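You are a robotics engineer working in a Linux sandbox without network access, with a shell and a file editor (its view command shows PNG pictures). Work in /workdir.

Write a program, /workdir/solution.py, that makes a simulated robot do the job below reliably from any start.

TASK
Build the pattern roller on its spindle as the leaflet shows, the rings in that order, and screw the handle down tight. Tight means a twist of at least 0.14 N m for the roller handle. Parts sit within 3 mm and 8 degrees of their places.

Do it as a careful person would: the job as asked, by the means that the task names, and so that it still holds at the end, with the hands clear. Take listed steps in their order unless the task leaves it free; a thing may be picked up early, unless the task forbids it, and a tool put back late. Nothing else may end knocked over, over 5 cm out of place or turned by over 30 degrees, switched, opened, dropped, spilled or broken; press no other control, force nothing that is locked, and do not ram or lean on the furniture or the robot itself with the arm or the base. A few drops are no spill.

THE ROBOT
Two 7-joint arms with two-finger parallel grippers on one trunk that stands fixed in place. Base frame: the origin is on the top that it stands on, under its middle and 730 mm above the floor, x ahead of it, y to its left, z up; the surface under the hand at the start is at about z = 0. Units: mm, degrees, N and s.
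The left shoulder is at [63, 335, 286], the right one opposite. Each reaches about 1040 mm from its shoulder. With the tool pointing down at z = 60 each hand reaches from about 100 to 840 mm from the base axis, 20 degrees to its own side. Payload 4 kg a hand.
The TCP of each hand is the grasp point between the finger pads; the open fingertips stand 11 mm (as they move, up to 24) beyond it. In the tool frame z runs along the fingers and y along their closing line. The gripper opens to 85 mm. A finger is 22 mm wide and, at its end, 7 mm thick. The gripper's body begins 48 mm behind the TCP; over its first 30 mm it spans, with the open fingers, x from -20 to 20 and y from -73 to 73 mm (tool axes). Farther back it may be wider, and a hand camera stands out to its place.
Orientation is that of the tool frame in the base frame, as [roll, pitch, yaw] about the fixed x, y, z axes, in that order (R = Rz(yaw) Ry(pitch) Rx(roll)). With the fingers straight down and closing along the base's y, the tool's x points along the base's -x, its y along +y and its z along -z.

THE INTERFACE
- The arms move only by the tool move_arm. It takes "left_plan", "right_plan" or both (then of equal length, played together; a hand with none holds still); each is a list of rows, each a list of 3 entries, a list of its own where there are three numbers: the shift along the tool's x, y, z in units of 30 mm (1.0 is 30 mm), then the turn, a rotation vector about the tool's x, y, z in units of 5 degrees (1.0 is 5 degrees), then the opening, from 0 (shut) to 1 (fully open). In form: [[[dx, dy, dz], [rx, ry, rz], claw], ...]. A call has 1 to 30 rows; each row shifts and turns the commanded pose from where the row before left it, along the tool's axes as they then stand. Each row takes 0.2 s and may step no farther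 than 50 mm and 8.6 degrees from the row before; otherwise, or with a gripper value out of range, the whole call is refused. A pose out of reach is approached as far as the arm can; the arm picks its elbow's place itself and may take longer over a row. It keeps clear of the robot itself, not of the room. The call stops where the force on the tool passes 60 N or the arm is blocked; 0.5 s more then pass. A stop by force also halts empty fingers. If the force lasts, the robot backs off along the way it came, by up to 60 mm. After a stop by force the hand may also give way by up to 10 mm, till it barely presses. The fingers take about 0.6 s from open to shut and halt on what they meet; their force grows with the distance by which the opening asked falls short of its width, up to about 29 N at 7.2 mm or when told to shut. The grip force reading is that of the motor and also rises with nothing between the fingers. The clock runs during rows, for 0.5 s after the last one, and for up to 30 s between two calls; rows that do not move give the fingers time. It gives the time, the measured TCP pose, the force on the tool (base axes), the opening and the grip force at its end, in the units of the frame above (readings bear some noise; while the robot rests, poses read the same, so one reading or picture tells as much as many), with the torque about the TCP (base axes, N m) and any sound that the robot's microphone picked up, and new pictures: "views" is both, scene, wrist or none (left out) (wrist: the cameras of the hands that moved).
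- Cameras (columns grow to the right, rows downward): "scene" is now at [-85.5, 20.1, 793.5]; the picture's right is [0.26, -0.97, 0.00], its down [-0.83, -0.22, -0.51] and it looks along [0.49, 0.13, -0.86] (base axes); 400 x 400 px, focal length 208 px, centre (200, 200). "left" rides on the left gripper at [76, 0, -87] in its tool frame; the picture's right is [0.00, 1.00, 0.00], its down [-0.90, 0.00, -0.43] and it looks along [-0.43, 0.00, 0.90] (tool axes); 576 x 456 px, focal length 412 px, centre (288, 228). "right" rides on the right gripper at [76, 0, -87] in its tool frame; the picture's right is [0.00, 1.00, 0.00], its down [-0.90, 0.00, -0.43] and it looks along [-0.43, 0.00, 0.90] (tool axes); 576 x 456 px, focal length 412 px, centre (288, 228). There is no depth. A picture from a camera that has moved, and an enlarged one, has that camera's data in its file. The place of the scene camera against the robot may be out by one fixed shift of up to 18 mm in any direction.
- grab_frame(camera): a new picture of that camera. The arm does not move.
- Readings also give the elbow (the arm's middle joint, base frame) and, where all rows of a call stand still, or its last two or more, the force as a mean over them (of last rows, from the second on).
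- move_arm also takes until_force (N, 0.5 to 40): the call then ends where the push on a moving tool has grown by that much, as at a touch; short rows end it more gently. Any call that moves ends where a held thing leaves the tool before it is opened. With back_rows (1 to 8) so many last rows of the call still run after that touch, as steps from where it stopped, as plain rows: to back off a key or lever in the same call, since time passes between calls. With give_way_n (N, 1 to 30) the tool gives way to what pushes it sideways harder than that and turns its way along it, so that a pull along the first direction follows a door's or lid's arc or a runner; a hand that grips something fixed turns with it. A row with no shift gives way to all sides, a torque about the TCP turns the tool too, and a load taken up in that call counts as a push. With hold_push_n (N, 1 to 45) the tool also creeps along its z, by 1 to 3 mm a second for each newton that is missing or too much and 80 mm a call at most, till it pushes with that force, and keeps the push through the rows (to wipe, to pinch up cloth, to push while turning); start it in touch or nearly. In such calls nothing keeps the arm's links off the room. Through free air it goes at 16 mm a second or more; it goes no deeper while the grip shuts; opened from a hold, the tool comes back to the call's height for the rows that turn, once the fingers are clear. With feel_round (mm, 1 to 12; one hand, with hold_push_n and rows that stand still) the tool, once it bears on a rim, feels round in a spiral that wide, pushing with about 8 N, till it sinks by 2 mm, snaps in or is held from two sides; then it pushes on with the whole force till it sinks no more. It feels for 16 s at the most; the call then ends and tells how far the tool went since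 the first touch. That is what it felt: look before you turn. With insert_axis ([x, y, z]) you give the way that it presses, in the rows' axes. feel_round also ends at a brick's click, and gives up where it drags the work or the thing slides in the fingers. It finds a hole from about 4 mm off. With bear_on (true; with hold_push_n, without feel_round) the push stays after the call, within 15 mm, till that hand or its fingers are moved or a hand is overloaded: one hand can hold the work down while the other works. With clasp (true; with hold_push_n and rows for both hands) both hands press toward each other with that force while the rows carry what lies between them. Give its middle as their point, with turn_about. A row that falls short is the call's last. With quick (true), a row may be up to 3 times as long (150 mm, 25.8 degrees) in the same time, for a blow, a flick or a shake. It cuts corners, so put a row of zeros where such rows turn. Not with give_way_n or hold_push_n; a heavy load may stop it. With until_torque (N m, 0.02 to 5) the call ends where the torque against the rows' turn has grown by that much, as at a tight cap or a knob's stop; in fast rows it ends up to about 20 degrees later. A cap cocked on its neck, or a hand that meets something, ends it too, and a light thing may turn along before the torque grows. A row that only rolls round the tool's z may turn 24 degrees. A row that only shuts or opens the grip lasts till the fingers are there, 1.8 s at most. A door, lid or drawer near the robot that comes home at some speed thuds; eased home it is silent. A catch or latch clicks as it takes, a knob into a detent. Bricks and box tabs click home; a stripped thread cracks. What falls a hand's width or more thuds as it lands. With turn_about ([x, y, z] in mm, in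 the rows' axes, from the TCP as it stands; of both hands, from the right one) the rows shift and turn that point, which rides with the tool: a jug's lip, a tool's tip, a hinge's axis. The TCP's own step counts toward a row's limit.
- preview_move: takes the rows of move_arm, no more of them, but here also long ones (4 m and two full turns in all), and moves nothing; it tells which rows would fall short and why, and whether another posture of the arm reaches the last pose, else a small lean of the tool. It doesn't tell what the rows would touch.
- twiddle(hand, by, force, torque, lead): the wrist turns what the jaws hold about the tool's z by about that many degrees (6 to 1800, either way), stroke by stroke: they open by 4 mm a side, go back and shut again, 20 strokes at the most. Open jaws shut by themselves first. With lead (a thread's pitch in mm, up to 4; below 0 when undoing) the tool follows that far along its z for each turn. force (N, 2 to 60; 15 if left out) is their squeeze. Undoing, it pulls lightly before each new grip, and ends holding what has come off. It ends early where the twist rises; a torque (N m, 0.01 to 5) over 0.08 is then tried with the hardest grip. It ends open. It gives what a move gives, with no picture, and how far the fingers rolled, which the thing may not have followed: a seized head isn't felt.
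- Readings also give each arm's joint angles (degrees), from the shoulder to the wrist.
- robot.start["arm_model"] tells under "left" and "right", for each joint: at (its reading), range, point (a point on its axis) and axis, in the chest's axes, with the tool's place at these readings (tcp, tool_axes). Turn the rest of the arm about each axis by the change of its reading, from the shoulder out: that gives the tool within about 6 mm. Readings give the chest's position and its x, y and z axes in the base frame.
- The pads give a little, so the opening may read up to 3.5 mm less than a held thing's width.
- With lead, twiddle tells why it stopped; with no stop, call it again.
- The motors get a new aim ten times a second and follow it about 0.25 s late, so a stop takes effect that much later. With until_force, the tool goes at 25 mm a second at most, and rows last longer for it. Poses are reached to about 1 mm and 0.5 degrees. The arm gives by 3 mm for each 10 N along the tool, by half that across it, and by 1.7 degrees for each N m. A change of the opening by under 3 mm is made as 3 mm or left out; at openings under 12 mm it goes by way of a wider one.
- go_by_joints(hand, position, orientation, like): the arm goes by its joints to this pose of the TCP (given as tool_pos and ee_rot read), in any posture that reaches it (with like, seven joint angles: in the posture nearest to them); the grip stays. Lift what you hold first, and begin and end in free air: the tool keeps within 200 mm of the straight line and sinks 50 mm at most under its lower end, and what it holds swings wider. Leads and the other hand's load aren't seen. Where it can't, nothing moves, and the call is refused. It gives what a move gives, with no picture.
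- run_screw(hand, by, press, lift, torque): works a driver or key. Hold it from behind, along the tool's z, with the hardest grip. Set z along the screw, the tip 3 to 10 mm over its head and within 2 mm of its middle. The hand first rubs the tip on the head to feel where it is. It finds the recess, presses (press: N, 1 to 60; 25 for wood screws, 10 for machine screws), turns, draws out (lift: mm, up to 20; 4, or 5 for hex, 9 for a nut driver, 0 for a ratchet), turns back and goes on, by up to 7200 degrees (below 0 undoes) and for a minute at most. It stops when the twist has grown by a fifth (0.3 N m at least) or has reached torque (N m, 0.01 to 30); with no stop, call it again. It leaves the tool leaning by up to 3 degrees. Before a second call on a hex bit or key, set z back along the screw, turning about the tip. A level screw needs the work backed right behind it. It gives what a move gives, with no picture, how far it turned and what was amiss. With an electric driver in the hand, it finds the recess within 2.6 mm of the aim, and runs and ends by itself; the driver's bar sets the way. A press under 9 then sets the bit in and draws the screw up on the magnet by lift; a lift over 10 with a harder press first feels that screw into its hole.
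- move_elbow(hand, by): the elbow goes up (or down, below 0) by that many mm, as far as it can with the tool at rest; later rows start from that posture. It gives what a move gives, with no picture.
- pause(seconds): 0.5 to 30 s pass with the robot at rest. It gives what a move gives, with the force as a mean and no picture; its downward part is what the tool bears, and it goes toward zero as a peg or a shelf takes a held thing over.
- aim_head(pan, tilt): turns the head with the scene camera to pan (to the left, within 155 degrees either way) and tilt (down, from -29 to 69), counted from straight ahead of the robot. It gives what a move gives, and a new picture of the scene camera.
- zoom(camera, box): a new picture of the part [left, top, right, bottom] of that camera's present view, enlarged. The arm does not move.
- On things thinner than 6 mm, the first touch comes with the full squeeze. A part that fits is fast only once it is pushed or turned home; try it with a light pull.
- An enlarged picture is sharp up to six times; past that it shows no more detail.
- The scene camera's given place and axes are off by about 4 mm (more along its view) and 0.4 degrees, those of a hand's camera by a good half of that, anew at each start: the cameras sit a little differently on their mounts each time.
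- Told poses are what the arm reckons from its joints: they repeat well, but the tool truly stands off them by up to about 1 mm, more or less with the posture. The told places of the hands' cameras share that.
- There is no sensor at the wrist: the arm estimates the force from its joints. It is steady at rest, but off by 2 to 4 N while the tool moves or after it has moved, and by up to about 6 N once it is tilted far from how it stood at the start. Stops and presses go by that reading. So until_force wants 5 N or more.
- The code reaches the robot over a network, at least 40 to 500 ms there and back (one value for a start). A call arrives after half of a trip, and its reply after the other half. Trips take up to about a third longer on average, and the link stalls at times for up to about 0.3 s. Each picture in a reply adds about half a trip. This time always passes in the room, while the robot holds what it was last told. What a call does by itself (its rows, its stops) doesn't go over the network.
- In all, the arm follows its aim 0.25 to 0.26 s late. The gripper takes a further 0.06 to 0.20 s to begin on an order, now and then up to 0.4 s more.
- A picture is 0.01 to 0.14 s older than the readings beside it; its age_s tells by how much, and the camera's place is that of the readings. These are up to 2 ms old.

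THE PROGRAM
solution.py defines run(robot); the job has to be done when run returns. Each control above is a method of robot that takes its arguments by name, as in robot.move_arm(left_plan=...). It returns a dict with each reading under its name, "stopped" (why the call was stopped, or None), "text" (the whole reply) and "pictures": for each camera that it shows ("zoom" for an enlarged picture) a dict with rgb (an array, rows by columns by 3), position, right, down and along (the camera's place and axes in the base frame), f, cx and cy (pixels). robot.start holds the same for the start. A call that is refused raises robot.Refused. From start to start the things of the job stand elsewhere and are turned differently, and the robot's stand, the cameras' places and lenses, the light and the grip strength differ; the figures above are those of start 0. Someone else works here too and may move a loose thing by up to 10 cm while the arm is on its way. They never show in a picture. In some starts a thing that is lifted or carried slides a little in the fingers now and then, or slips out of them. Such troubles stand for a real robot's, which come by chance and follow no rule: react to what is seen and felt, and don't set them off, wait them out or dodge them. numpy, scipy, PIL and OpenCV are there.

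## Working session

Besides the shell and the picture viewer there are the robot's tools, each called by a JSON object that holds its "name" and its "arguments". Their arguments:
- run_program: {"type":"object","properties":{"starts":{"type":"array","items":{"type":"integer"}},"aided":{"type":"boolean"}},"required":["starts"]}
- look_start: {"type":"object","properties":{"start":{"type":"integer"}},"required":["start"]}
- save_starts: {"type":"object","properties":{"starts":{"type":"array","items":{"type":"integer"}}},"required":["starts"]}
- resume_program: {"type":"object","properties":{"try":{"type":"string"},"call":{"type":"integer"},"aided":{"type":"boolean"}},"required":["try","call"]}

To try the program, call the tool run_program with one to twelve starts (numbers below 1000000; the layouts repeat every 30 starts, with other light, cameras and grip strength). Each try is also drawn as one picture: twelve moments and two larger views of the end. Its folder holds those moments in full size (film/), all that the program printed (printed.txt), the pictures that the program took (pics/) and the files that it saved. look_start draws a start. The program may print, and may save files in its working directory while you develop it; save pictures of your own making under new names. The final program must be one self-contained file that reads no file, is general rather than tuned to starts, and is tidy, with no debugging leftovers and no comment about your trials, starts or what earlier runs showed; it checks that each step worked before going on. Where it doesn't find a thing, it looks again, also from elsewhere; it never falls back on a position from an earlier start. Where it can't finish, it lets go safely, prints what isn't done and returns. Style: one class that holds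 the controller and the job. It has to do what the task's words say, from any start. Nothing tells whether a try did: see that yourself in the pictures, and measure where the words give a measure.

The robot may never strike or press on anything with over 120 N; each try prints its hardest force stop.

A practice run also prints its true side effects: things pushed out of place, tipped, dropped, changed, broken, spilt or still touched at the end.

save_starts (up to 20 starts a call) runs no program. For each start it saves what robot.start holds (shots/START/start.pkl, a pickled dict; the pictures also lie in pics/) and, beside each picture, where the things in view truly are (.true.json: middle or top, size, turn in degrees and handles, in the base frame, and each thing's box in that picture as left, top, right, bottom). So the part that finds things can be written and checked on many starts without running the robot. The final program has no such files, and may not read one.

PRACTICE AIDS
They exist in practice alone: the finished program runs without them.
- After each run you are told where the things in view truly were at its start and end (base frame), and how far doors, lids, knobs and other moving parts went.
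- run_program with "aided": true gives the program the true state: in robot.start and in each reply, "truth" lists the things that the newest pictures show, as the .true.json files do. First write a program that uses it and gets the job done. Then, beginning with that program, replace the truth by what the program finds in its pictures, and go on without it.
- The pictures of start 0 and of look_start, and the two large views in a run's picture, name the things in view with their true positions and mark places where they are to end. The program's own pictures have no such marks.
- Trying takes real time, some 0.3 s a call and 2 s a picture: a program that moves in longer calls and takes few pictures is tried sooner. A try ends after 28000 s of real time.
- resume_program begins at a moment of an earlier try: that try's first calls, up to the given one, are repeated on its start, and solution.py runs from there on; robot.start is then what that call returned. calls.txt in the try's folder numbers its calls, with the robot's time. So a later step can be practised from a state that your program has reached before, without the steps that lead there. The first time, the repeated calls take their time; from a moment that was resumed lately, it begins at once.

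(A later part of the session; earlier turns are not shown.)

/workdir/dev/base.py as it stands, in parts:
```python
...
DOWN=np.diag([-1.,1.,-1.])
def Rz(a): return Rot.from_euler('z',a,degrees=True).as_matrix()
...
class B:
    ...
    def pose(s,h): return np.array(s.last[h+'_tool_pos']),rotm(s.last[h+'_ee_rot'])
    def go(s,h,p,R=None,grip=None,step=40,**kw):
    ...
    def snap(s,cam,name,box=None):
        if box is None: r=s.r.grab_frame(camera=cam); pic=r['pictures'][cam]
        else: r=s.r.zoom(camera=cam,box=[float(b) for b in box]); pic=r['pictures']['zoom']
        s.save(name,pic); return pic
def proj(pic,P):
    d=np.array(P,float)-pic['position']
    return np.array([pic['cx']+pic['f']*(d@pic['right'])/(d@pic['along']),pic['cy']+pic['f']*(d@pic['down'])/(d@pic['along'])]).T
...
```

```bash
cd /workdir && python - <<'EOF'
import cv2,numpy as np
a=[cv2.imread(f) for f in ['runs/005_start1/sc.png','runs/005_start4/sc.png','runs/005_start4/leaf.png']]
cv2.imwrite('pics/m.png',np.hstack(a))
import json,pickle
exec(open('dev/base.py').read())
out=[]
for s in range(30):
    th={}
    for c in ['scene','left','right']:
        for t in json.load(open(f'shots/{s}/pics/000_{c}.true.json'))['things']:
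            th[(t['name'],tuple(t['centre']))]=t
    sp=[t for t in th.values() if 'spindle' in t['name']][0]
    lf=[t for t in th.values() if 'leaflet' in t['name']]
    hd=[t for t in th.values() if 'handle' in t['name']][0]
    co=[t for t in th.values() if 'collar' in t['name']][0]
    print(s,sp['centre'],sp['yaw'],[(l['centre'],l['yaw']) for l in lf],'H',np.array(hd['centre'])-[*sp['centre'][:2],0],hd['yaw'],hd['tilt'],'C',np.array(co['centre'])-[*sp['centre'][:2],0],co['tilt'],'tilted',[t['tilt'] for t in th.values() if 'ring' in t['name'] and t['tilt']])
EOF
```

```text
0 [343.0, 75.0, 121.0] -90.0 [([610.0, 285.0, 133.0], -88.0)] H [ 169. -100.   12.] -16.0 90 C [95. 43. 17.] 0 tilted [26]
1 [343.0, -25.0, 121.0] -90.0 [([620.0, 220.0, 133.0], -89.0)] H [113. -49.  24.] 7.0 90 C [ -68. -174.   17.] 0 tilted [23, 24, 32]
2 [343.0, 125.0, 121.0] -90.0 [([619.0, 393.0, 133.0], -87.0)] H [ 109. -117.   24.] 143.0 90 C [59. 37. 17.] 0 tilted [22]
3 [343.0, -75.0, 121.0] -90.0 [([603.0, 133.0, 133.0], -91.0)] H [  28. -184.   24.] 168.0 90 C [59. 96. 17.] 0 tilted [25, 31]
4 [343.0, 25.0, 121.0] -90.0 [] H [123. -66.  24.] 135.0 90 C [90. 97. 17.] 0 tilted []
5 [343.0, 25.0, 121.0] -90.0 [] H [ 94. -38.  24.] 115.0 90 C [-123.   70.   17.] 0 tilted [26]
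6 [343.0, 25.0, 121.0] -90.0 [] H [-3. 96. 24.] -151.0 90 C [-110.   35.   17.] 0 tilted [24, 28]
7 [343.0, 25.0, 121.0] -90.0 [([614.0, 238.0, 133.0], -90.0)] H [-71.  -2.  24.] -51.0 90 C [ 30. 104.  17.] 0 tilted [24]
8 [343.0, -25.0, 121.0] -90.0 [([625.0, 237.0, 133.0], -89.0)] H [125.   4.  24.] 108.0 90 C [-118.  133.   17.] 0 tilted [22, 24]
9 [293.0, 25.0, 121.0] -90.0 [([568.0, 316.0, 133.0], -91.0)] H [-136.  -36.   24.] 171.0 90 C [127.  92.  17.] 0 tilted [19, 26]
10 [343.0, -25.0, 121.0] -90.0 [([614.0, 259.0, 133.0], -90.0)] H [-74. -15.  24.] 60.0 90 C [  -4. -122.   17.] 0 tilted [22, 24, 27]
11 [343.0, 25.0, 121.0] -90.0 [([628.0, 295.0, 133.0], -90.0)] H [ 81. -59.  24.] 15.0 90 C [88.  5. 17.] 0 tilted [25]
12 [343.0, -25.0, 121.0] -90.0 [([604.0, 242.0, 133.0], -91.0)] H [82. 43. 24.] 113.0 90 C [-75.  14.  17.] 0 tilted [21, 27]
13 [343.0, 25.0, 121.0] -90.0 [] H [127. -56.  24.] 134.0 90 C [-68. -18.  17.] 0 tilted []
14 [343.0, 25.0, 121.0] -90.0 [([628.0, 295.0, 133.0], -90.0)] H [ -83. -150.   24.] -173.0 90 C [149.  99.  13.] 30 tilted []
15 [343.0, 25.0, 121.0] -90.0 [] H [-122.   -4.   24.] 161.0 90 C [139. 107.  17.] 0 tilted [31]
16 [293.0, 75.0, 121.0] -90.0 [([572.0, 401.0, 133.0], -92.0)] H [106.  43.  24.] -162.0 90 C [-133.  211.   17.] 0 tilted [23]
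17 [343.0, 125.0, 121.0] -90.0 [([628.0, 395.0, 133.0], -90.0)] H [137.  79.  24.] -14.0 90 C [64. 67. 17.] 0 tilted []
18 [293.0, 75.0, 121.0] -90.0 [([570.0, 366.0, 133.0], -91.0)] H [-136.  -24.   24.] -158.0 90 C [128.  51.  17.] 0 tilted [21]
19 [343.0, 125.0, 121.0] -90.0 [([616.0, 419.0, 133.0], -89.0)] H [ 77. -70.  24.] 13.0 90 C [135. -97.  17.] 0 tilted [28]
20 [293.0, -75.0, 121.0] -90.0 [([559.0, 217.0, 133.0], -93.0)] H [-138.   39.   24.] 180.0 90 C [146. -81.  14.] 35 tilted [24]
21 [343.0, 125.0, 121.0] -90.0 [([606.0, 360.0, 133.0], -87.0)] H [-35. -58.  24.] -19.0 90 C [ 32. -91.  17.] 0 tilted [25, 23]
22 [343.0, 75.0, 121.0] -90.0 [([621.0, 333.0, 133.0], -92.0)] H [ 80. -66.  24.] -56.0 90 C [-58.  89.  17.] 0 tilted [22, 22, 27, 24]
23 [293.0, 75.0, 121.0] -90.0 [([558.0, 269.0, 133.0], -87.0)] H [-146.   10.   23.] 180.0 109 C [  20. -104.   17.] 0 tilted [19, 31]
24 [343.0, 25.0, 121.0] -90.0 [([621.0, 339.0, 133.0], -92.0)] H [ -76. -191.   24.] 171.0 90 C [149.  25.  13.] 30 tilted [26]
25 [343.0, 25.0, 121.0] -90.0 [] H [ -54. -137.   24.] -74.0 90 C [75. 56. 17.] 0 tilted [23]
26 [343.0, 125.0, 121.0] -90.0 [([626.0, 444.0, 133.0], -91.0)] H [ 99. -39.  24.] -175.0 90 C [ -25. -141.   17.] 0 tilted []
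27 [293.0, 75.0, 121.0] -90.0 [([577.0, 263.0, 133.0], -89.0)] H [105.  94.  24.] 130.0 90 C [  27. -100.   17.] 0 tilted [24]
28 [293.0, 75.0, 121.0] -90.0 [([578.0, 326.0, 133.0], -90.0)] H [-134.  -88.   24.] -160.0 90 C [52. 80. 17.] 0 tilted []
29 [293.0, 75.0, 121.0] -90.0 [([562.0, 377.0, 133.0], -92.0)] H [109. -72.  24.] -106.0 90 C [-23. 136.  17.] 0 tilted [22, 24]
```

View /workdir/pics/m.png

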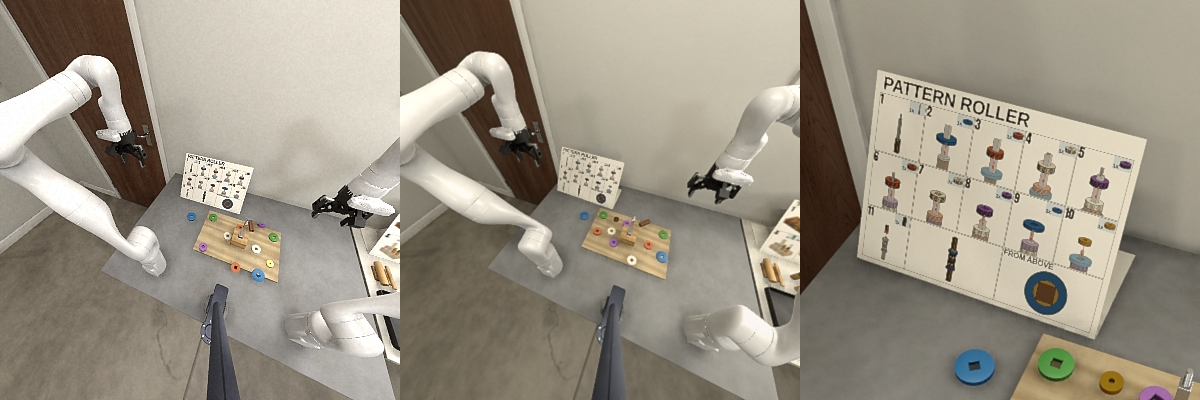

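```bash
cd /workdir
cat > dev/e3.py <<'EOF'
def run(robot):
    b=B(robot)
    def pr(t): print(t,b.last['time_s'],b.last['right_tool_pos'],b.last['right_ee_rot'],b.last['right_force'],b.last['right_finger_gap'],b.last['right_joint angles'])
    b.go('left',[330,520,400],DOWN)
    b.go('right',[400,-100,400],Rz(-90)@DOWN);pr('go')
    for i in range(3):
        b.last=robot.move_arm(right_plan=[[[0,0,0],[0,0,0],1]]);pr('zero')
    for i in range(4):
        b.last=robot.move_arm(right_plan=[[[0.3/30,0,0],[0,0,0],1]]);pr('.3')
    for i in range(2):
        b.last=robot.move_arm(right_plan=[[[1.5,0,0],[0,0,0],1]]*3);pr('+135')
        b.last=robot.move_arm(right_plan=[[[-1.5,0,0],[0,0,0],1]]*3);pr('-135')
    b.last=robot.pause(seconds=1);pr('pause')
    print(robot.preview_move(right_plan=[[[0,-20,0],[0,0,0],1],[[0,0,0],[0,0,-30],1]]))
    r=robot.aim_head(pan=0,tilt=38); pic=r['pictures']['scene']
    P=np.array([400,100,420.]); v=P-pic['position']; v[1]=0; v/=np.linalg.norm(v)
    z=np.array([0,1.,0])
    for name,x in (('a',-v),('b',np.cross(v,z))):
        R=np.c_[x,np.cross(z,x),z]
        b.go('right',P,R,grip=1);pr(name)
        for g in (1,.6,0.):
            b.go('right',P,R,grip=g); b.last=robot.pause(seconds=1);pr(name)
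            u=proj(pic,P-z*110); w=pic['f']*.32
            q=b.snap('scene',name+str(g),[u[0]-w,u[1]-w,u[0]+w,u[1]+w])
            pickle.dump(b.pose('right'),open(name+str(g)+'_pose.pkl','wb'))
            if name=='a': b.snap('right','fing'+str(g))
    print(b.last.keys())
EOF
cat dev/base.py dev/e3.py > solution.py
```

```text
(no output)
```

{"name": "run_program", "arguments": {"starts": [0]}}

```text
start 0: the program ran to its end; ended at 52 s after 39 calls; force stops 0; side effects: none; picture: runs/006_start0/film.png
truly, at the start (base frame, mm): blue guide ring middle [226.0, -126.0, 17.0], turned 21.0 degrees; leaf pattern ring middle [196.0, 258.0, 17.0], turned 123.0 degrees; daisy pattern ring middle [254.0, 98.0, 20.0], turned 54.0 degrees; wave pattern ring middle [278.0, 284.0, 20.0], turned 46.0 degrees; leaf pattern ring middle [354.0, -56.0, 20.0], turned 32.0 degrees; daisy pattern ring middle [314.0, 180.0, 20.0], turned -122.0 degrees; wave pattern ring middle [443.0, 51.0, 20.0], turned -166.0 degrees; blue guide ring middle [395.0, 367.0, 5.0], turned -179.0 degrees; brass collar middle [438.0, 118.0, 17.0], turned 30.0 degrees; roller handle middle [512.0, -25.0, 12.0], turned -16.0 degrees; roller spindle middle [343.0, 75.0, 121.0], turned -90.0 degrees; green guide ring middle [433.0, -105.0, 17.0], turned -90.0 degrees; green guide ring middle [433.0, 255.0, 17.0], turned -90.0 degrees; pattern roller ware board middle [343.0, 75.0, 34.0], turned -90.0 degrees; pattern roller leaflet middle [610.0, 285.0, 133.0], turned -88.0 degrees
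truly, at the end (base frame, mm): blue guide ring middle [226.0, -126.0, 17.0], turned 21.0 degrees; leaf pattern ring middle [196.0, 258.0, 17.0], turned 123.0 degrees; daisy pattern ring middle [254.0, 98.0, 20.0], turned 54.0 degrees; wave pattern ring middle [278.0, 284.0, 20.0], turned 46.0 degrees; leaf pattern ring middle [354.0, -56.0, 20.0], turned 32.0 degrees; daisy pattern ring middle [314.0, 180.0, 20.0], turned -122.0 degrees; wave pattern ring middle [443.0, 51.0, 20.0], turned -166.0 degrees; blue guide ring middle [395.0, 367.0, 5.0], turned -179.0 degrees; brass collar middle [438.0, 118.0, 17.0], turned 30.0 degrees; roller handle middle [512.0, -25.0, 12.0], turned -16.0 degrees; roller spindle middle [343.0, 75.0, 121.0], turned -90.0 degrees; pattern roller ware board middle [343.0, 75.0, 34.0], turned -90.0 degrees; green guide ring middle [433.0, 255.0, 17.0], turned -90.0 degrees; pattern roller leaflet middle [610.0, 285.0, 133.0], turned -88.0 degrees
73.7, 4.0, 92.7, 52.1]
.3 12.9 [399.7, -98.7, 399.7] [-180.0, 0.1, 89.9] [-0.8, 0.6, -0.2] 85.1 [22.6, 14.2, -15.8, 73.7, 3.9, 92.7, 52.1]
+135 15.0 [399.8, 35.3, 400.1] [-180.0, 0.1, 89.9] [-0.1, 0.3, 0.0] 85.1 [38.0, 27.8, -17.9, 54.2, 8.4, 99.2, 37.3]
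-135 17.0 [399.8, -98.2, 398.9] [-180.0, 0.2, 89.9] [0.4, -0.1, 0.7] 85.1 [22.0, 14.4, -17.0, 73.6, 4.3, 92.7, 51.7]
+135 19.0 [400.3, 35.2, 400.5] [-180.0, 0.1, 89.9] [-0.3, 0.6, -1.0] 85.1 [37.5, 28.0, -18.9, 54.0, 8.9, 99.3, 37.0]
-135 21.2 [399.7, -98.7, 399.2] [-180.0, 0.2, 89.9] [-0.1, 0.1, 0.2] 85.1 [21.2, 14.4, -17.9, 73.6, 4.5, 92.7, 51.5]
pause 22.9 [399.8, -98.7, 399.3] [-180.0, 0.1, 89.9] [0.0, 0.0, 0.1] 85.1 [21.2, 14.4, -17.9, 73.6, 4.5, 92.7, 51.5]
{'stopped': None, 'text': "right hand would fall short: row 1, 2 (row 1: the arm would meet the robot's body; short by 131.0 mm and 0.0 degrees; another posture of the arm reaches the last pose)", 'right hand would fall short': "row 1, 2 (row 1: the arm would meet the robot's body; short by 131.0 mm and 0.0 degrees; another posture of the arm reaches the last pose)", 'pictures': {}}
a 29.8 [399.5, 100.2, 420.7] [90.0, -41.6, 180.0] [-0.4, -3.0, -0.2] 85.1 [-27.2, 72.2, -98.3, 117.4, 21.4, -1.6, 97.5]
a 32.3 [400.4, 100.2, 420.0] [89.9, -41.5, -179.9] [0.2, -2.7, -0.4] 85.1 [-27.2, 72.5, -98.2, 117.3, 21.6, -1.5, 97.6]
a 35.5 [400.0, 99.5, 419.4] [89.9, -41.5, -179.9] [-0.4, -2.7, 0.1] 51.2 [-27.3, 72.4, -98.2, 117.4, 21.6, -1.6, 97.5]
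a 39.1 [399.8, 99.6, 420.5] [90.0, -41.9, -179.9] [-0.9, -3.7, -0.7] 0.0 [-27.3, 72.3, -98.3, 117.3, 21.4, -1.5, 97.3]
b 42.7 [400.3, 99.7, 420.6] [-90.0, -48.3, -0.2] [-0.7, -3.1, 0.5] 85.1 [-27.1, 73.1, -99.2, 117.5, -20.9, -2.0, 50.0]
b 45.3 [399.3, 100.1, 420.1] [-90.0, -48.5, 0.2] [-0.6, -3.5, 0.0] 85.1 [-27.0, 73.2, -99.0, 117.3, -20.7, -1.4, 50.2]
b 48.6 [400.4, 100.2, 420.2] [-90.0, -48.5, -0.3] [-0.1, -2.5, -1.1] 51.2 [-27.0, 73.2, -99.1, 117.5, -20.7, -2.1, 50.1]
b 52.0 [399.9, 100.2, 419.7] [-90.0, -48.1, 0.1] [0.7, -3.7, -0.3] 0.0 [-27.0, 73.2, -99.0, 117.3, -20.8, -1.5, 49.9]
dict_keys(['stopped', 'text', 'time_s', 'left_tool_pos', 'left_ee_rot', 'left_force', 'left_mean force', 'left_wrist_torque', 'left_finger_gap', 'left_gripper_force', 'left_joint angles', 'left_elbow', 'right_tool_pos', 'right_ee_rot', 'right_force', 'right_mean force', 'right_wrist_torque', 'right_finger_gap', 'right_gripper_force', 'right_joint angles', 'right_elbow', 'chest position', 'chest axes', 'head pan, tilt', 'pictures'])
```

```bash
cd /workdir && head -12 runs/006_start0/printed.txt; python - <<'EOF'
import pickle,numpy as np,cv2
exec(open('dev/base.py').read())
out=[]
for n in ['a1','b1','a0.0','a0.6']:
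    p=pickle.load(open(f'runs/006_start0/{n}.pkl','rb')); P,R=pickle.load(open(f'runs/006_start0/{n}_pose.pkl','rb'))
    im=cv2.resize(p['rgb'][:,:,::-1],None,fx=2.2,fy=2.2,interpolation=cv2.INTER_CUBIC)
    ax=R[:,1] if n[0]=='a' else R[:,0]
    for z in range(-300,50,50):
        for w in range(-100,101,50):
            u=proj(p,P+R[:,2]*z+ax*w)*2.2
            cv2.circle(im,(int(u[0]),int(u[1])),2,(0,0,255),-1)
            if w==100 or z==0: cv2.putText(im,f'{z},{w}',(int(u[0])+3,int(u[1])),0,.4,(0,0,255),1)
    out.append(im[170:720])
cv2.imwrite('pics/m.png',np.vstack([np.hstack(out[:2]),np.hstack(out[2:])]))
EOF
```

```text
go 6.8 [400.3, -100.1, 399.7] [-179.9, 0.1, 89.7] [-0.7, 0.1, 0.0] 85.1 [22.5, 14.2, -15.8, 73.6, 3.9, 92.8, 52.1]
zero 7.7 [400.0, -100.0, 399.7] [-180.0, 0.1, 89.9] [-0.8, 0.0, -0.4] 85.1 [22.5, 14.1, -15.8, 73.7, 3.9, 92.7, 52.2]
zero 8.6 [400.0, -100.0, 399.7] [-180.0, 0.1, 89.9] [-0.8, 0.1, -0.4] 85.1 [22.5, 14.1, -15.8, 73.7, 3.9, 92.7, 52.2]
zero 9.4 [400.0, -100.0, 399.6] [-180.0, 0.1, 89.9] [-0.8, 0.1, -0.5] 85.1 [22.5, 14.1, -15.8, 73.7, 3.9, 92.7, 52.2]
.3 10.3 [400.0, -100.0, 399.7] [-180.0, 0.1, 89.9] [-0.8, 0.0, -0.4] 85.1 [22.5, 14.1, -15.8, 73.7, 3.9, 92.7, 52.2]
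.3 11.2 [400.0, -100.0, 399.7] [-180.0, 0.1, 89.9] [-0.8, 0.1, -0.5] 85.1 [22.5, 14.1, -15.8, 73.7, 3.9, 92.7, 52.2]
.3 12.1 [399.6, -98.7, 399.8] [-180.0, 0.1, 89.9] [-0.9, 0.6, -0.1] 85.1 [22.7, 14.2, -15.8, 73.7, 4.0, 92.7, 52.1]
.3 12.9 [399.7, -98.7, 399.7] [-180.0, 0.1, 89.9] [-0.8, 0.6, -0.2] 85.1 [22.6, 14.2, -15.8, 73.7, 3.9, 92.7, 52.1]
+135 15.0 [399.8, 35.3, 400.1] [-180.0, 0.1, 89.9] [-0.1, 0.3, 0.0] 85.1 [38.0, 27.8, -17.9, 54.2, 8.4, 99.2, 37.3]
-135 17.0 [399.8, -98.2, 398.9] [-180.0, 0.2, 89.9] [0.4, -0.1, 0.7] 85.1 [22.0, 14.4, -17.0, 73.6, 4.3, 92.7, 51.7]
+135 19.0 [400.3, 35.2, 400.5] [-180.0, 0.1, 89.9] [-0.3, 0.6, -1.0] 85.1 [37.5, 28.0, -18.9, 54.0, 8.9, 99.3, 37.0]
-135 21.2 [399.7, -98.7, 399.2] [-180.0, 0.2, 89.9] [-0.1, 0.1, 0.2] 85.1 [21.2, 14.4, -17.9, 73.6, 4.5, 92.7, 51.5]
```

View /workdir/pics/m.png

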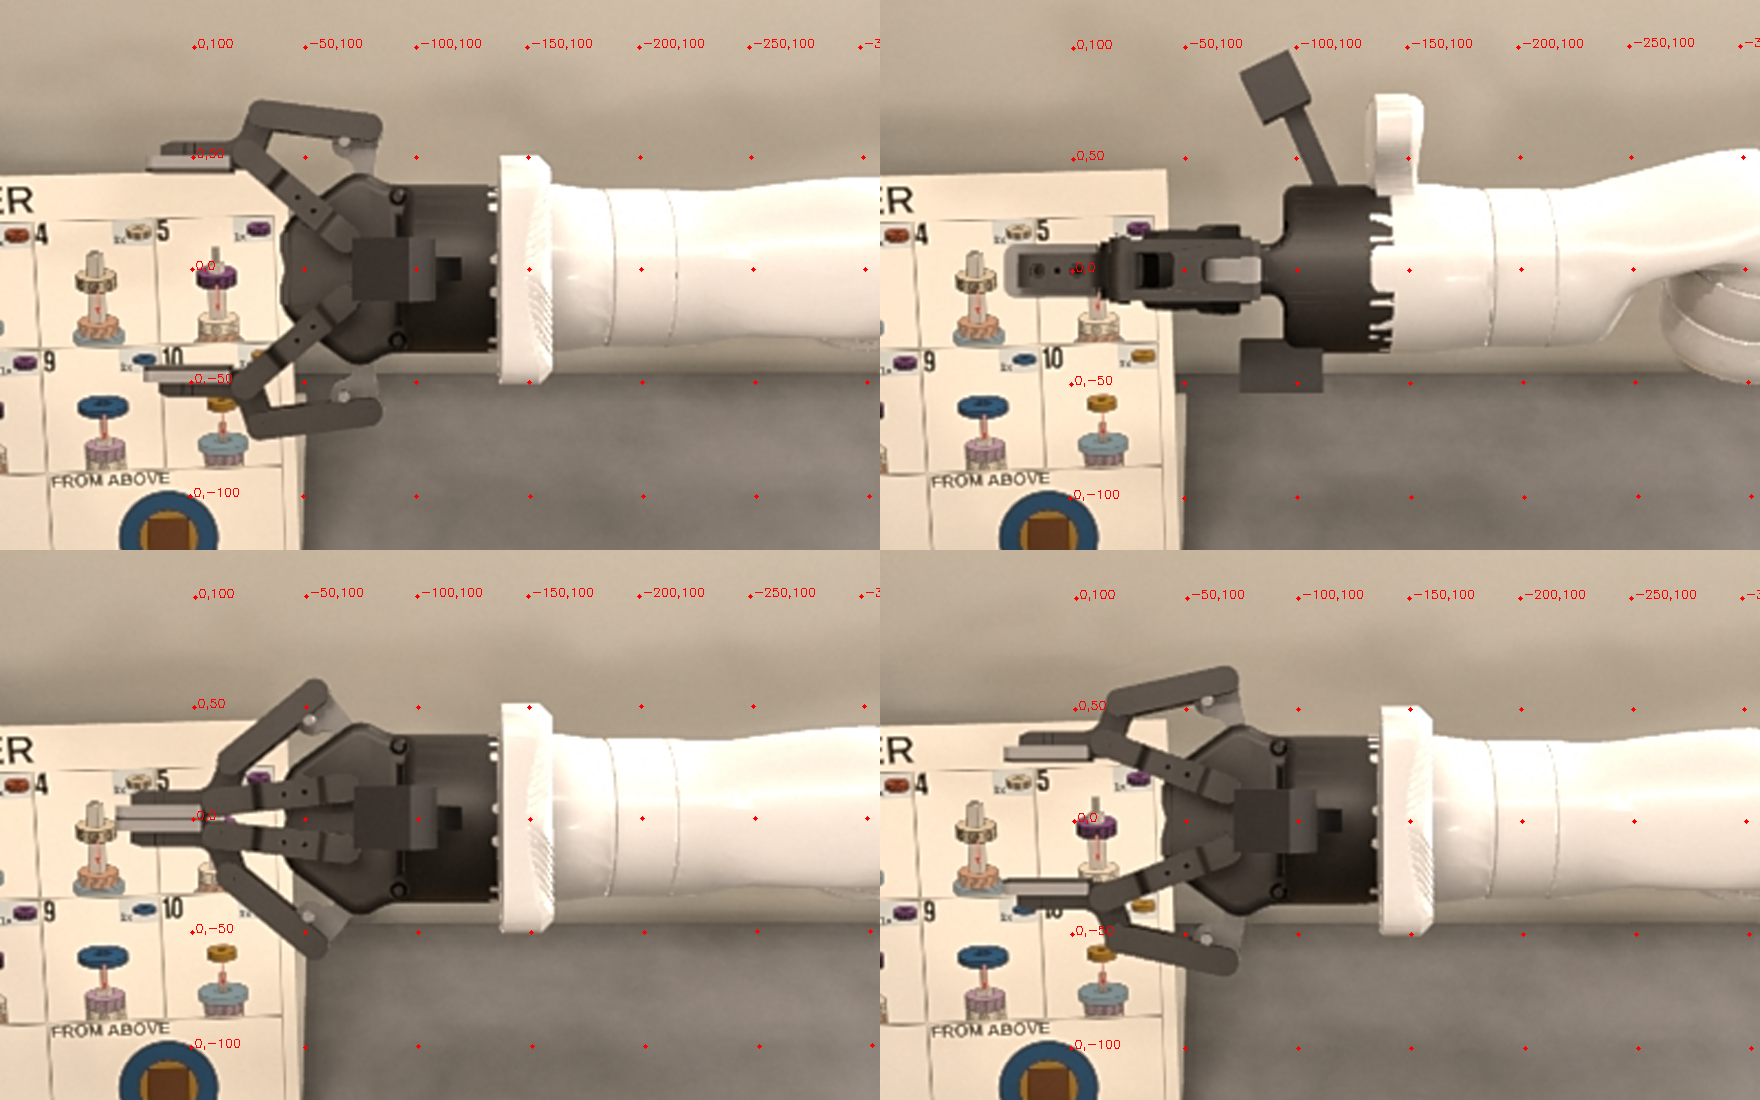

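```bash
cd /workdir
cat > dev/base.py <<'EOF'
import numpy as np, cv2, pickle
from scipy.spatial.transform import Rotation as Rot
def rotm(rpy): return Rot.from_euler('xyz', rpy, degrees=True).as_matrix()
def rpy(R): return Rot.from_matrix(R).as_euler('xyz', degrees=True)
DOWN=np.diag([-1.,1.,-1.])
def Rz(a): return Rot.from_euler('z',a,degrees=True).as_matrix()
def Ry(a): return Rot.from_euler('y',a,degrees=True).as_matrix()
def Rx(a): return Rot.from_euler('x',a,degrees=True).as_matrix()
def tips(g): return 11+np.sqrt(57.15**2-(g/2-6)**2)-43.97
def yawof(R): return np.degrees(np.arctan2(-R[0,1],R[1,1]))
class B:
    def __init__(s,robot):
        s.r=robot; s.last=robot.start; s.n=0
        s.grip={h:min(1,s.last[h+'_finger_gap']/85) for h in('left','right')}
        s.cmd={h:s.pose(h) for h in('left','right')}
    def pose(s,h): return np.array(s.last[h+'_tool_pos']),rotm(s.last[h+'_ee_rot'])
    def go(s,h,p=None,R=None,grip=None,step=40,hold=0,**kw):
        p0,R0=s.cmd[h]; p=p0 if p is None else np.array(p,float)
        if R is None: R=R0
        if grip is not None: s.grip[h]=grip
        rv=Rot.from_matrix(R0.T@R).as_rotvec(degrees=True)
        n=int(max(1,np.ceil(np.linalg.norm(p-p0)/step),np.ceil(np.linalg.norm(rv)/8)))
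        rows=[];Rc=R0
        for i in range(n):
            rows.append([list(Rc.T@(p-p0)/n/30),list(rv/n/5),s.grip[h]])
            Rc=Rc@Rot.from_rotvec(rv/n,degrees=True).as_matrix()
        rows+=[[[0,0,0],[0,0,0],s.grip[h]]]*hold
        s.cmd[h]=(p,R)
        for i in range(0,len(rows),30):
            s.last=s.r.move_arm(**{h+'_plan':rows[i:i+30]},**kw)
            if s.last['stopped']: print('STOP',s.last['stopped']); s.cmd[h]=s.pose(h); break
        return s.last
    def pr(s,h,t):
        l=s.last; std={'stopped','text','time_s','chest position','chest axes','head pan, tilt','pictures','truth'}
        ex={k:v for k,v in l.items() if k not in std and not any(k==a+'_'+b for a in('left','right') for b in ('tool_pos','ee_rot','force','mean force','wrist_torque','finger_gap','gripper_force','joint angles','elbow')) and 'joints allow' not in k}
        print(t,l['time_s'],l[h+'_tool_pos'],l[h+'_ee_rot'],'F',l[h+'_force'],'T',l[h+'_wrist_torque'],'gap',l[h+'_finger_gap'],l[h+'_gripper_force'],'j7',l[h+'_joint angles'][6],ex)
    def save(s,name,pic):
        cv2.imwrite(name+'.png',pic['rgb'][:,:,::-1]); pickle.dump(dict(pic,reading={k:v for k,v in s.last.items() if k!='pictures'}),open(name+'.pkl','wb'))
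    def snap(s,cam,name,box=None):
        if box is None: r=s.r.grab_frame(camera=cam); pic=r['pictures'][cam]
        else: r=s.r.zoom(camera=cam,box=[float(b) for b in box]); pic=r['pictures']['zoom']
        pic['truth']=r.get('truth')
        s.save(name,pic); return pic
def proj(pic,P):
    d=np.array(P,float)-pic['position']
    return np.array([pic['cx']+pic['f']*(d@pic['right'])/(d@pic['along']),pic['cy']+pic['f']*(d@pic['down'])/(d@pic['along'])]).T
def truth(r,name): return [t for t in r['truth'] if t['name']==name]
EOF
cat > dev/e4.py <<'EOF'
def run(robot):
    b=B(robot)
    T=robot.start['truth']
    sp=np.array([t for t in T if t['name']=='roller spindle'][0]['centre'])*[1,1,0]
    park={'left':[300,430,400],'right':[300,-400,400]}
    sg={'left':1,'right':-1}
    for h in park: b.go(h,park[h],Rz(90*sg[h])@DOWN)
    seat=90; cur=None
    for i,name in enumerate(['blue guide ring','leaf pattern ring','daisy pattern ring','wave pattern ring','leaf pattern ring','daisy pattern ring','wave pattern ring','blue guide ring','brass collar']):
        t=[t for t in T if t['name']==name][0]; T.remove(t)
        c=np.array(t['centre']); D,_,H=t['size']
        h='left' if c[1]>sp[1]+30 else 'right'
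        if cur and cur!=h: b.go(cur,park[cur],Rz(90*sg[cur])@DOWN)
        cur=h
        out=np.degrees(np.arctan2(c[1]-sp[1],c[0]-sp[0]))
        opts=[a for a in t['yaw']+90*np.arange(-6,7) if 10<a*sg[h]<260]
        psi=min(opts,key=lambda a: abs((a+180-out+180)%360-180))
        R=Rz(psi)@DOWN
        print('==',name,h,c,psi)
        def swing(p,psi):
            p0,R0=b.cmd[h]; a=yawof(R0); a=(a*sg[h]+30)%360-30; a*=sg[h]
            if abs(psi-a)>170: b.go(h,(p0+p)/2,Rz((a+psi)/2)@DOWN)
            b.go(h,p,Rz(psi)@DOWN)
        b.grip[h]=(D+16)/85
        swing(np.array([c[0],c[1],290]),psi)
        b.go(h,[c[0],c[1],c[2]+80]); b.pr(h,'above'); b.snap(h,f'r{i}_above')
        z=t['foot_top_z'][0]+1.5+tips(D)
        b.go(h,[c[0],c[1],z],step=15); b.pr(h,'down')
        b.go(h,grip=0); b.pr(h,'shut')
        b.go(h,[c[0],c[1],310]); b.pr(h,'up')
        psi2=90*round(psi/90)
        off=z-t['foot_top_z'][0]
        b.go(h,sp+[0,0,225+50+off],Rz(psi2)@DOWN,hold=1); b.pr(h,'hover'); b.snap(h,f'r{i}_hover')
        b.go(h,sp+[0,0,228+off],hold=1); b.pr(h,'near'); b.snap(h,f'r{i}_near')
        zz=max(seat+off+.5,225-44)
        b.go(h,sp+[0,0,zz],step=5,until_force=8); b.pr(h,'in (goal %.1f)'%zz); b.snap(h,f'r{i}_in')
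        b.go(h,grip=(D+10)/85,hold=3); b.pr(h,'open')
        b.go(h,sp+[0,0,300]); b.pr(h,'out'); p=b.snap(h,f'r{i}_out')
        print([(q['name'],q['centre'],q['yaw'],q['tilt'],q['foot_top_z']) for q in p['truth'] if np.hypot(*(q['centre']-sp)[:2])<20])
        seat+=H
EOF
cat dev/base.py dev/e4.py > solution.py
```

```text
(no output)
```

{"name": "run_program", "arguments": {"starts": [4], "aided": true}}

```text
start 4: the program ran to its end; ended at 238 s after 142 calls; force stops 0; side effects: none; picture: runs/007_start4/film.png
truly, at the start (base frame, mm): blue guide ring middle [303.0, -163.0, 17.0], turned 93.0 degrees; leaf pattern ring middle [314.0, 197.0, 20.0], turned -84.0 degrees; daisy pattern ring middle [227.0, -24.0, 20.0], turned 61.0 degrees; wave pattern ring middle [423.0, 56.0, 20.0], turned 158.0 degrees; leaf pattern ring middle [339.0, -87.0, 20.0], turned 20.0 degrees; daisy pattern ring middle [343.0, 122.0, 20.0], turned -90.0 degrees; wave pattern ring middle [283.0, 89.0, 20.0], turned -94.0 degrees; blue guide ring middle [393.0, 316.0, 5.0], turned 34.0 degrees; brass collar middle [433.0, 122.0, 17.0], turned -90.0 degrees; roller handle middle [466.0, -41.0, 24.0], turned 135.0 degrees; roller spindle middle [343.0, 25.0, 121.0], turned -90.0 degrees; green guide ring middle [433.0, -155.0, 17.0], turned -90.0 degrees; pattern roller ware board middle [343.0, 25.0, 34.0], turned -90.0 degrees; green guide ring middle [433.0, 205.0, 17.0], turned -90.0 degrees
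truly, at the end (base frame, mm): blue guide ring middle [343.0, 25.0, 96.0], turned 90.0 degrees; leaf pattern ring middle [343.0, 25.0, 108.0], turned -90.0 degrees; daisy pattern ring middle [343.0, 25.0, 123.0], turned 91.0 degrees; wave pattern ring middle [343.0, 25.0, 138.0], turned -180.0 degrees; leaf pattern ring middle [343.0, 25.0, 153.0], turned -1.0 degrees; daisy pattern ring middle [343.0, 25.0, 168.0], turned -90.0 degrees; blue guide ring middle [343.0, 25.0, 195.0], turned -1.0 degrees; brass collar middle [344.0, 25.0, 205.0], turned -90.0 degrees; roller handle middle [466.0, -41.0, 24.0], turned 135.0 degrees; roller spindle middle [343.0, 25.0, 121.0], turned -90.0 degrees; pattern roller ware board middle [343.0, 25.0, 34.0], turned -90.0 degrees; green guide ring middle [433.0, -155.0, 17.0], turned -90.0 degrees; green guide ring middle [433.0, 205.0, 17.0], turned -90.0 degrees
 25.0, 108.0], -90.0, 0, [101.0, 116.0]), ('daisy pattern ring', [343.0, 25.0, 123.0], 91.0, 0, [116.0, 131.0]), ('wave pattern ring', [343.0, 25.0, 138.0], -180.0, 0, [131.0, 146.0]), ('leaf pattern ring', [343.0, 25.0, 153.0], -1.0, 0, [146.0, 161.0]), ('daisy pattern ring', [343.0, 25.0, 168.0], -90.0, 0, [161.0, 176.0]), ('wave pattern ring', [343.0, 25.0, 183.0], -90.0, 0, [176.0, 191.0]), ('blue guide ring', [343.0, 25.0, 196.0], -1.0, 0, [191.0, 201.0]), ('roller spindle', [343.0, 25.0, 121.0], -90.0, 0, [17.0, 225.0]), ('pattern roller ware board', [343.0, 25.0, 34.0], -90.0, 0, [0.0, 67.0])]
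== brass collar left [433. 122.  17.] 180.0
above 222.4 [432.4, 123.6, 97.2] [-179.7, -0.1, 0.1] F [0.1, 0.5, -0.7] T [0.02, -0.14, -0.04] gap 50.4 0.0 j7 -17.3 {}
down 224.6 [431.6, 123.7, 36.4] [-179.7, -0.1, 0.0] F [-0.1, -0.2, 0.5] T [0.05, -0.11, 0.07] gap 50.4 0.0 j7 -15.1 {}
shut 226.0 [431.4, 123.4, 36.9] [-179.8, 0.2, 0.0] F [0.3, -0.9, -0.4] T [0.07, -0.04, 0.0] gap 34.0 37.9 j7 -14.9 {}
up 228.3 [432.6, 122.6, 311.2] [-179.7, 0.2, 0.0] F [-0.5, 1.1, -0.7] T [-0.27, -0.16, 0.05] gap 34.0 37.7 j7 -23.1 {}
hover 230.1 [342.5, 24.5, 300.1] [-179.8, 0.2, 0.0] F [2.1, 1.3, -3.8] T [-0.19, 0.07, 0.05] gap 34.0 38.0 j7 -42.8 {}
near 231.9 [342.7, 25.5, 252.2] [-179.8, 0.2, 0.0] F [-0.3, 0.0, 0.0] T [-0.03, -0.33, 0.02] gap 34.0 37.7 j7 -42.3 {}
in (goal 225.1) 234.4 [342.7, 24.7, 225.4] [-179.8, 0.2, 0.0] F [-0.1, 1.0, 2.1] T [-0.07, -0.14, 0.11] gap 34.0 38.5 j7 -41.8 {}
open 236.6 [342.6, 24.8, 225.4] [-179.8, 0.2, 0.0] F [0.1, 0.8, 0.9] T [-0.05, -0.17, 0.12] gap 44.0 0.1 j7 -41.8 {}
out 237.8 [343.0, 25.2, 299.9] [-179.9, 0.1, 0.0] F [0.1, -0.5, -1.7] T [0.08, -0.08, 0.06] gap 44.0 0.0 j7 -43.1 {}
[('blue guide ring', [343.0, 25.0, 96.0], 90.0, 0, [91.0, 101.0]), ('leaf pattern ring', [343.0, 25.0, 108.0], -90.0, 0, [101.0, 116.0]), ('daisy pattern ring', [343.0, 25.0, 123.0], 91.0, 0, [116.0, 131.0]), ('wave pattern ring', [343.0, 25.0, 138.0], -180.0, 0, [131.0, 146.0]), ('leaf pattern ring', [343.0, 25.0, 153.0], -1.0, 0, [146.0, 161.0]), ('daisy pattern ring', [343.0, 25.0, 168.0], -90.0, 0, [160.0, 175.0]), ('wave pattern ring', [343.0, 25.0, 183.0], -90.0, 0, [175.0, 190.0]), ('blue guide ring', [343.0, 25.0, 195.0], -1.0, 0, [190.0, 200.0]), ('brass collar', [344.0, 25.0, 205.0], -90.0, 0, [200.0, 210.0]), ('roller spindle', [343.0, 25.0, 121.0], -90.0, 0,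 [17.0, 225.0]), ('pattern roller ware board', [343.0, 25.0, 34.0], -90.0, 0, [0.0, 67.0])]
```

```bash
cd /workdir; cut -c1-230 runs/007_start4/printed.txt | grep -v '^\[' | head -60; python - <<'EOF'
import cv2,numpy as np
rows=[]
for i in (0,2,8):
    rows.append(np.hstack([cv2.imread(f'runs/007_start4/r{i}_{n}.png') for n in ('above','hover','near','out')]))
cv2.imwrite('pics/m.png',cv2.resize(np.vstack(rows),None,fx=.8,fy=.8,interpolation=cv2.INTER_AREA))
EOF
```

```text
== blue guide ring right [ 303. -163.   17.] -177.0
above 11.2 [302.8, -163.8, 97.1] [-180.0, 0.2, 3.2] F [-1.5, -0.9, 0.7] T [0.09, -0.32, 0.02] gap 74.4 0.1 j7 44.5 {}
down 13.4 [302.9, -163.3, 32.9] [-180.0, 0.2, 3.2] F [-1.0, 1.0, 1.8] T [-0.03, -0.1, 0.04] gap 74.0 0.1 j7 50.9 {}
shut 15.1 [302.8, -163.6, 32.9] [-180.0, 0.2, 3.2] F [-1.2, 1.0, 1.6] T [-0.04, -0.17, -0.04] gap 58.0 37.5 j7 51.0 {}
up 17.3 [303.0, -163.7, 310.3] [-180.0, 0.1, 3.2] F [0.0, -0.8, 0.3] T [0.02, -0.11, -0.34] gap 58.0 37.1 j7 27.9 {}
hover 19.3 [342.6, 25.3, 296.1] [-179.9, 0.0, 0.2] F [0.8, -1.9, 0.5] T [0.48, 0.05, -0.23] gap 58.0 37.5 j7 -3.1 {}
near 21.1 [342.7, 24.6, 249.1] [180.0, 0.0, 0.2] F [0.3, -0.5, 0.9] T [0.09, 0.02, -0.13] gap 58.0 37.5 j7 -0.6 {}
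in (goal 181.0) 25.1 [343.0, 24.9, 181.8] [-179.9, 0.0, 0.2] F [-0.9, -0.2, 1.0] T [0.18, -0.18, -0.19] gap 58.0 37.3 j7 2.7 {}
open 27.3 [343.0, 25.0, 182.0] [-179.9, 0.0, 0.2] F [-0.9, -0.2, 1.6] T [0.18, -0.18, -0.19] gap 68.4 0.1 j7 2.7 {}
out 28.9 [342.9, 24.6, 301.4] [-179.9, 0.0, 0.2] F [-1.3, -1.3, -1.3] T [0.27, -0.22, -0.21] gap 68.4 0.1 j7 -3.6 {}
== leaf pattern ring left [314. 197.  20.] 186.0
above 38.0 [313.9, 196.7, 99.9] [-179.8, 0.2, 5.9] F [-0.6, 0.9, 0.6] T [-0.16, -0.24, 0.03] gap 62.4 0.0 j7 -56.0 {}
down 40.3 [313.7, 196.5, 34.9] [-179.8, 0.2, 5.9] F [0.7, -0.1, -1.1] T [0.01, -0.02, 0.09] gap 62.4 0.1 j7 -65.6 {}
shut 42.0 [313.6, 196.5, 34.7] [-179.8, 0.1, 5.9] F [0.7, -0.2, -1.1] T [0.01, -0.05, 0.08] gap 46.0 38.1 j7 -65.7 {}
up 44.1 [313.6, 196.6, 310.3] [-179.8, 0.1, 5.9] F [1.6, 0.2, -1.9] T [0.01, 0.08, -0.06] gap 46.0 38.0 j7 -31.9 {}
hover 46.1 [342.9, 24.3, 297.6] [179.7, 0.2, 0.2] F [-0.6, 1.2, -2.7] T [-0.23, -0.28, -0.11] gap 46.0 38.1 j7 -62.2 {}
near 48.0 [342.3, 24.6, 250.2] [179.9, -0.2, -0.2] F [1.3, 1.4, 1.1] T [-0.16, 0.07, -0.02] gap 46.0 37.4 j7 -64.0 {}
in (goal 181.0) 52.2 [343.2, 24.8, 179.6] [180.0, -0.2, -0.2] F [-0.1, -0.2, -0.3] T [-0.05, -0.23, 0.06] gap 46.0 37.7 j7 -68.7 {}
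open 54.4 [343.3, 24.8, 180.1] [179.9, -0.2, -0.2] F [-0.1, -0.2, 0.1] T [-0.05, -0.23, 0.07] gap 56.4 0.1 j7 -68.6 {}
out 55.8 [343.0, 24.9, 300.0] [179.8, -0.3, -0.2] F [0.0, -0.7, -1.0] T [0.11, -0.18, -0.08] gap 56.4 0.1 j7 -61.5 {}
== daisy pattern ring right [227. -24.  20.] -29.0
above 66.5 [227.8, -24.1, 100.8] [-180.0, -0.1, 151.1] F [-2.0, -0.3, 1.3] T [0.08, -0.35, -0.34] gap 62.4 0.0 j7 50.6 {}
down 68.8 [227.3, -25.0, 35.4] [-179.9, -0.1, 151.1] F [0.4, 0.4, 0.6] T [0.04, 0.04, -0.26] gap 62.4 0.0 j7 41.3 {}
shut 70.7 [227.4, -24.1, 36.0] [-180.0, 0.0, 151.1] F [1.0, 0.5, -0.1] T [0.04, 0.11, -0.31] gap 46.0 37.8 j7 41.3 {}
up 72.8 [226.8, -24.7, 311.0] [-180.0, -0.1, 151.1] F [0.2, -0.3, -0.5] T [0.16, -0.08, -0.22] gap 46.0 38.3 j7 71.9 {}
hover 74.6 [343.5, 25.0, 298.6] [180.0, 0.2, -180.0] F [0.0, -1.2, -0.9] T [0.14, -0.1, -0.29] gap 46.0 37.7 j7 99.9 {}
near 76.5 [343.1, 24.1, 251.5] [180.0, 0.1, 179.9] F [-0.6, -0.1, 1.6] T [0.08, -0.2, -0.17] gap 46.0 38.0 j7 96.8 {}
in (goal 181.0) 80.7 [343.2, 24.8, 180.7] [-179.9, 0.2, 179.9] F [0.3, 0.0, 1.7] T [0.17, 0.04, -0.17] gap 46.0 37.6 j7 92.8 {}
open 83.1 [343.4, 24.8, 181.1] [180.0, 0.2, 179.9] F [0.2, 0.1, 2.0] T [0.17, 0.02, -0.18] gap 56.4 0.0 j7 92.8 {}
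out 84.7 [342.6, 24.9, 300.7] [180.0, 0.2, 179.9] F [0.6, -0.7, -0.8] T [0.13, -0.03, -0.24] gap 56.4 0.1 j7 99.9 {}
== wave pattern ring left [423.  56.  20.] 158.0
above 93.3 [423.0, 55.9, 98.5] [-179.9, 0.1, -22.1] F [-0.1, 0.4, -0.4] T [-0.05, -0.16, 0.11] gap 62.4 0.0 j7 -18.2 {}
down 95.6 [422.6, 56.0, 33.2] [-179.9, 0.0, -22.1] F [0.9, 0.5, -0.7] T [-0.12, -0.04, 0.12] gap 62.4 0.1 j7 -18.8 {}
shut 97.5 [422.5, 55.9, 34.0] [-180.0, 0.0, -22.1] F [0.8, -0.2, -1.3] T [-0.03, -0.02, 0.14] gap 46.0 37.4 j7 -18.8 {}
up 100.4 [422.8, 55.0, 308.0] [-179.9, 0.0, -22.1] F [-0.2, -0.6, -1.0] T [-0.03, -0.19, 0.01] gap 46.0 38.2 j7 -16.8 {}
hover 102.7 [342.9, 24.9, 296.7] [180.0, -0.1, 0.0] F [0.1, 0.7, -1.3] T [-0.04, -0.04, 0.01] gap 46.0 37.8 j7 -48.2 {}
near 104.6 [342.6, 24.6, 249.5] [179.9, -0.1, 0.0] F [0.3, 2.3, 0.2] T [-0.34, -0.02, -0.05] gap 46.0 37.7 j7 -48.6 {}
in (goal 181.0) 108.8 [342.9, 24.2, 179.4] [179.9, -0.1, 0.0] F [-0.3, 0.5, 0.6] T [0.01, -0.07, 0.07] gap 46.0 37.8 j7 -49.1 {}
open 111.0 [342.7, 24.3, 179.3] [179.9, -0.1, 0.0] F [-0.4, 0.2, 0.8] T [0.0, -0.08, 0.07] gap 56.4 0.0 j7 -49.1 {}
out 112.4 [342.9, 25.2, 299.1] [179.9, -0.2, -0.1] F [0.6, 0.6, -1.8] T [-0.12, -0.04, -0.01] gap 56.4 0.0 j7 -48.3 {}
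== leaf pattern ring right [339. -87.  20.] -250.0
above 123.1 [339.7, -87.8, 100.7] [179.7, 0.0, -70.0] F [0.8, -0.1, 1.7] T [0.11, 0.09, -0.14] gap 62.4 0.0 j7 -41.5 {}
down 125.5 [339.5, -87.2, 35.2] [179.8, -0.1, -70.0] F [0.2, -2.0, 1.8] T [0.52, 0.03, -0.22] gap 62.4 0.0 j7 -38.4 {}
shut 127.4 [339.5, -87.0, 35.6] [179.8, 0.0, -70.0] F [-0.2, -1.9, 1.8] T [0.51, -0.02, -0.26] gap 46.0 38.1 j7 -38.4 {}
up 130.3 [339.1, -86.8, 310.9] [179.8, -0.1, -70.0] F [0.2, -1.8, -0.8] T [0.49, -0.08, -0.11] gap 46.0 37.3 j7 -54.6 {}
hover 132.7 [342.9, 24.5, 299.1] [-180.0, -0.1, -89.8] F [-0.3, -1.7, -0.2] T [0.22, -0.1, -0.22] gap 46.0 38.3 j7 -88.0 {}
near 134.5 [343.3, 24.3, 251.8] [-180.0, -0.1, -89.8] F [0.3, -0.2, 0.7] T [0.05, -0.01, -0.06] gap 46.0 37.6 j7 -88.7 {}
in (goal 181.0) 138.7 [343.4, 24.4, 181.1] [-180.0, -0.1, -89.8] F [0.7, -0.1, 0.6] T [0.1, 0.21, -0.09] gap 46.0 37.4 j7 -85.4 {}
open 141.2 [343.5, 24.5, 181.4] [-180.0, -0.1, -89.8] F [1.0, -0.1, 1.2] T [0.09, 0.21, -0.09] gap 56.4 0.1 j7 -85.4 {}
out 143.3 [343.4, 24.9, 299.5] [-180.0, -0.1, -89.8] F [0.3, -1.6, 0.9] T [0.33, 0.03, -0.17] gap 56.4 0.1 j7 -93.2 {}
== daisy pattern ring left [343. 122.  20.] 180.0
above 154.4 [342.8, 121.9, 97.4] [180.0, 0.1, -0.2] F [0.1, -0.9, 0.3] T [0.07, -0.16, -0.05] gap 62.4 0.1 j7 -22.9 {}
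down 156.6 [343.3, 121.6, 39.7] [178.3, -0.3, -0.3] F [-3.5, 6.4, 17.3] T [-1.43, -0.24, -0.1] gap 63.2 2.8 j7 -17.0 {}
shut 158.5 [344.5, 119.9, 38.1] [179.2, -0.4, -0.1] F [-0.4, 1.4, 11.0] T [-0.54, -0.01, 0.04] gap 46.0 37.2 j7 -18.5 {}
up 160.7 [343.0, 122.0, 308.4] [179.9, -0.1, -0.1] F [-1.1, -0.6, -2.9] T [0.19, -0.31, -0.01] gap 46.0 37.6 j7 -33.2 {}
hover 162.3 [342.6, 24.4, 295.8] [179.8, 0.0, -0.1] F [-1.3, 1.3, -1.8] T [-0.19, -0.26, 0.03] gap 46.0 37.5 j7 -41.6 {}
near 164.1 [343.0, 24.9, 248.3] [179.9, 0.0, -0.1] F [-0.9, 0.8, -0.7] T [-0.08, -0.25, 0.03] gap 46.0 37.7 j7 -40.8 {}
STOP stopped in row 14 (left hand): the force on the tool changed by as much as was asked; the commanded pose now lies on the row's line, as far along as the tool got
in (goal 183.6) 168.4 [344.1, 24.4, 186.9] [179.8, -0.1, -0.1] F [-0.3, 2.1, 1.8] T [-0.39, -0.12, 0.09] gap 46.0 37.4 j7 -39.2 {'stopped in row 14 (left hand)': "the force on the tool changed by as much as was asked; the commande
open 170.6 [343.0, 24.6, 186.9] [179.8, -0.1, -0.1] F [0.7, 1.7, -0.1] T [-0.28, 0.03, 0.07] gap 56.4 0.1 j7 -39.3 {}
```

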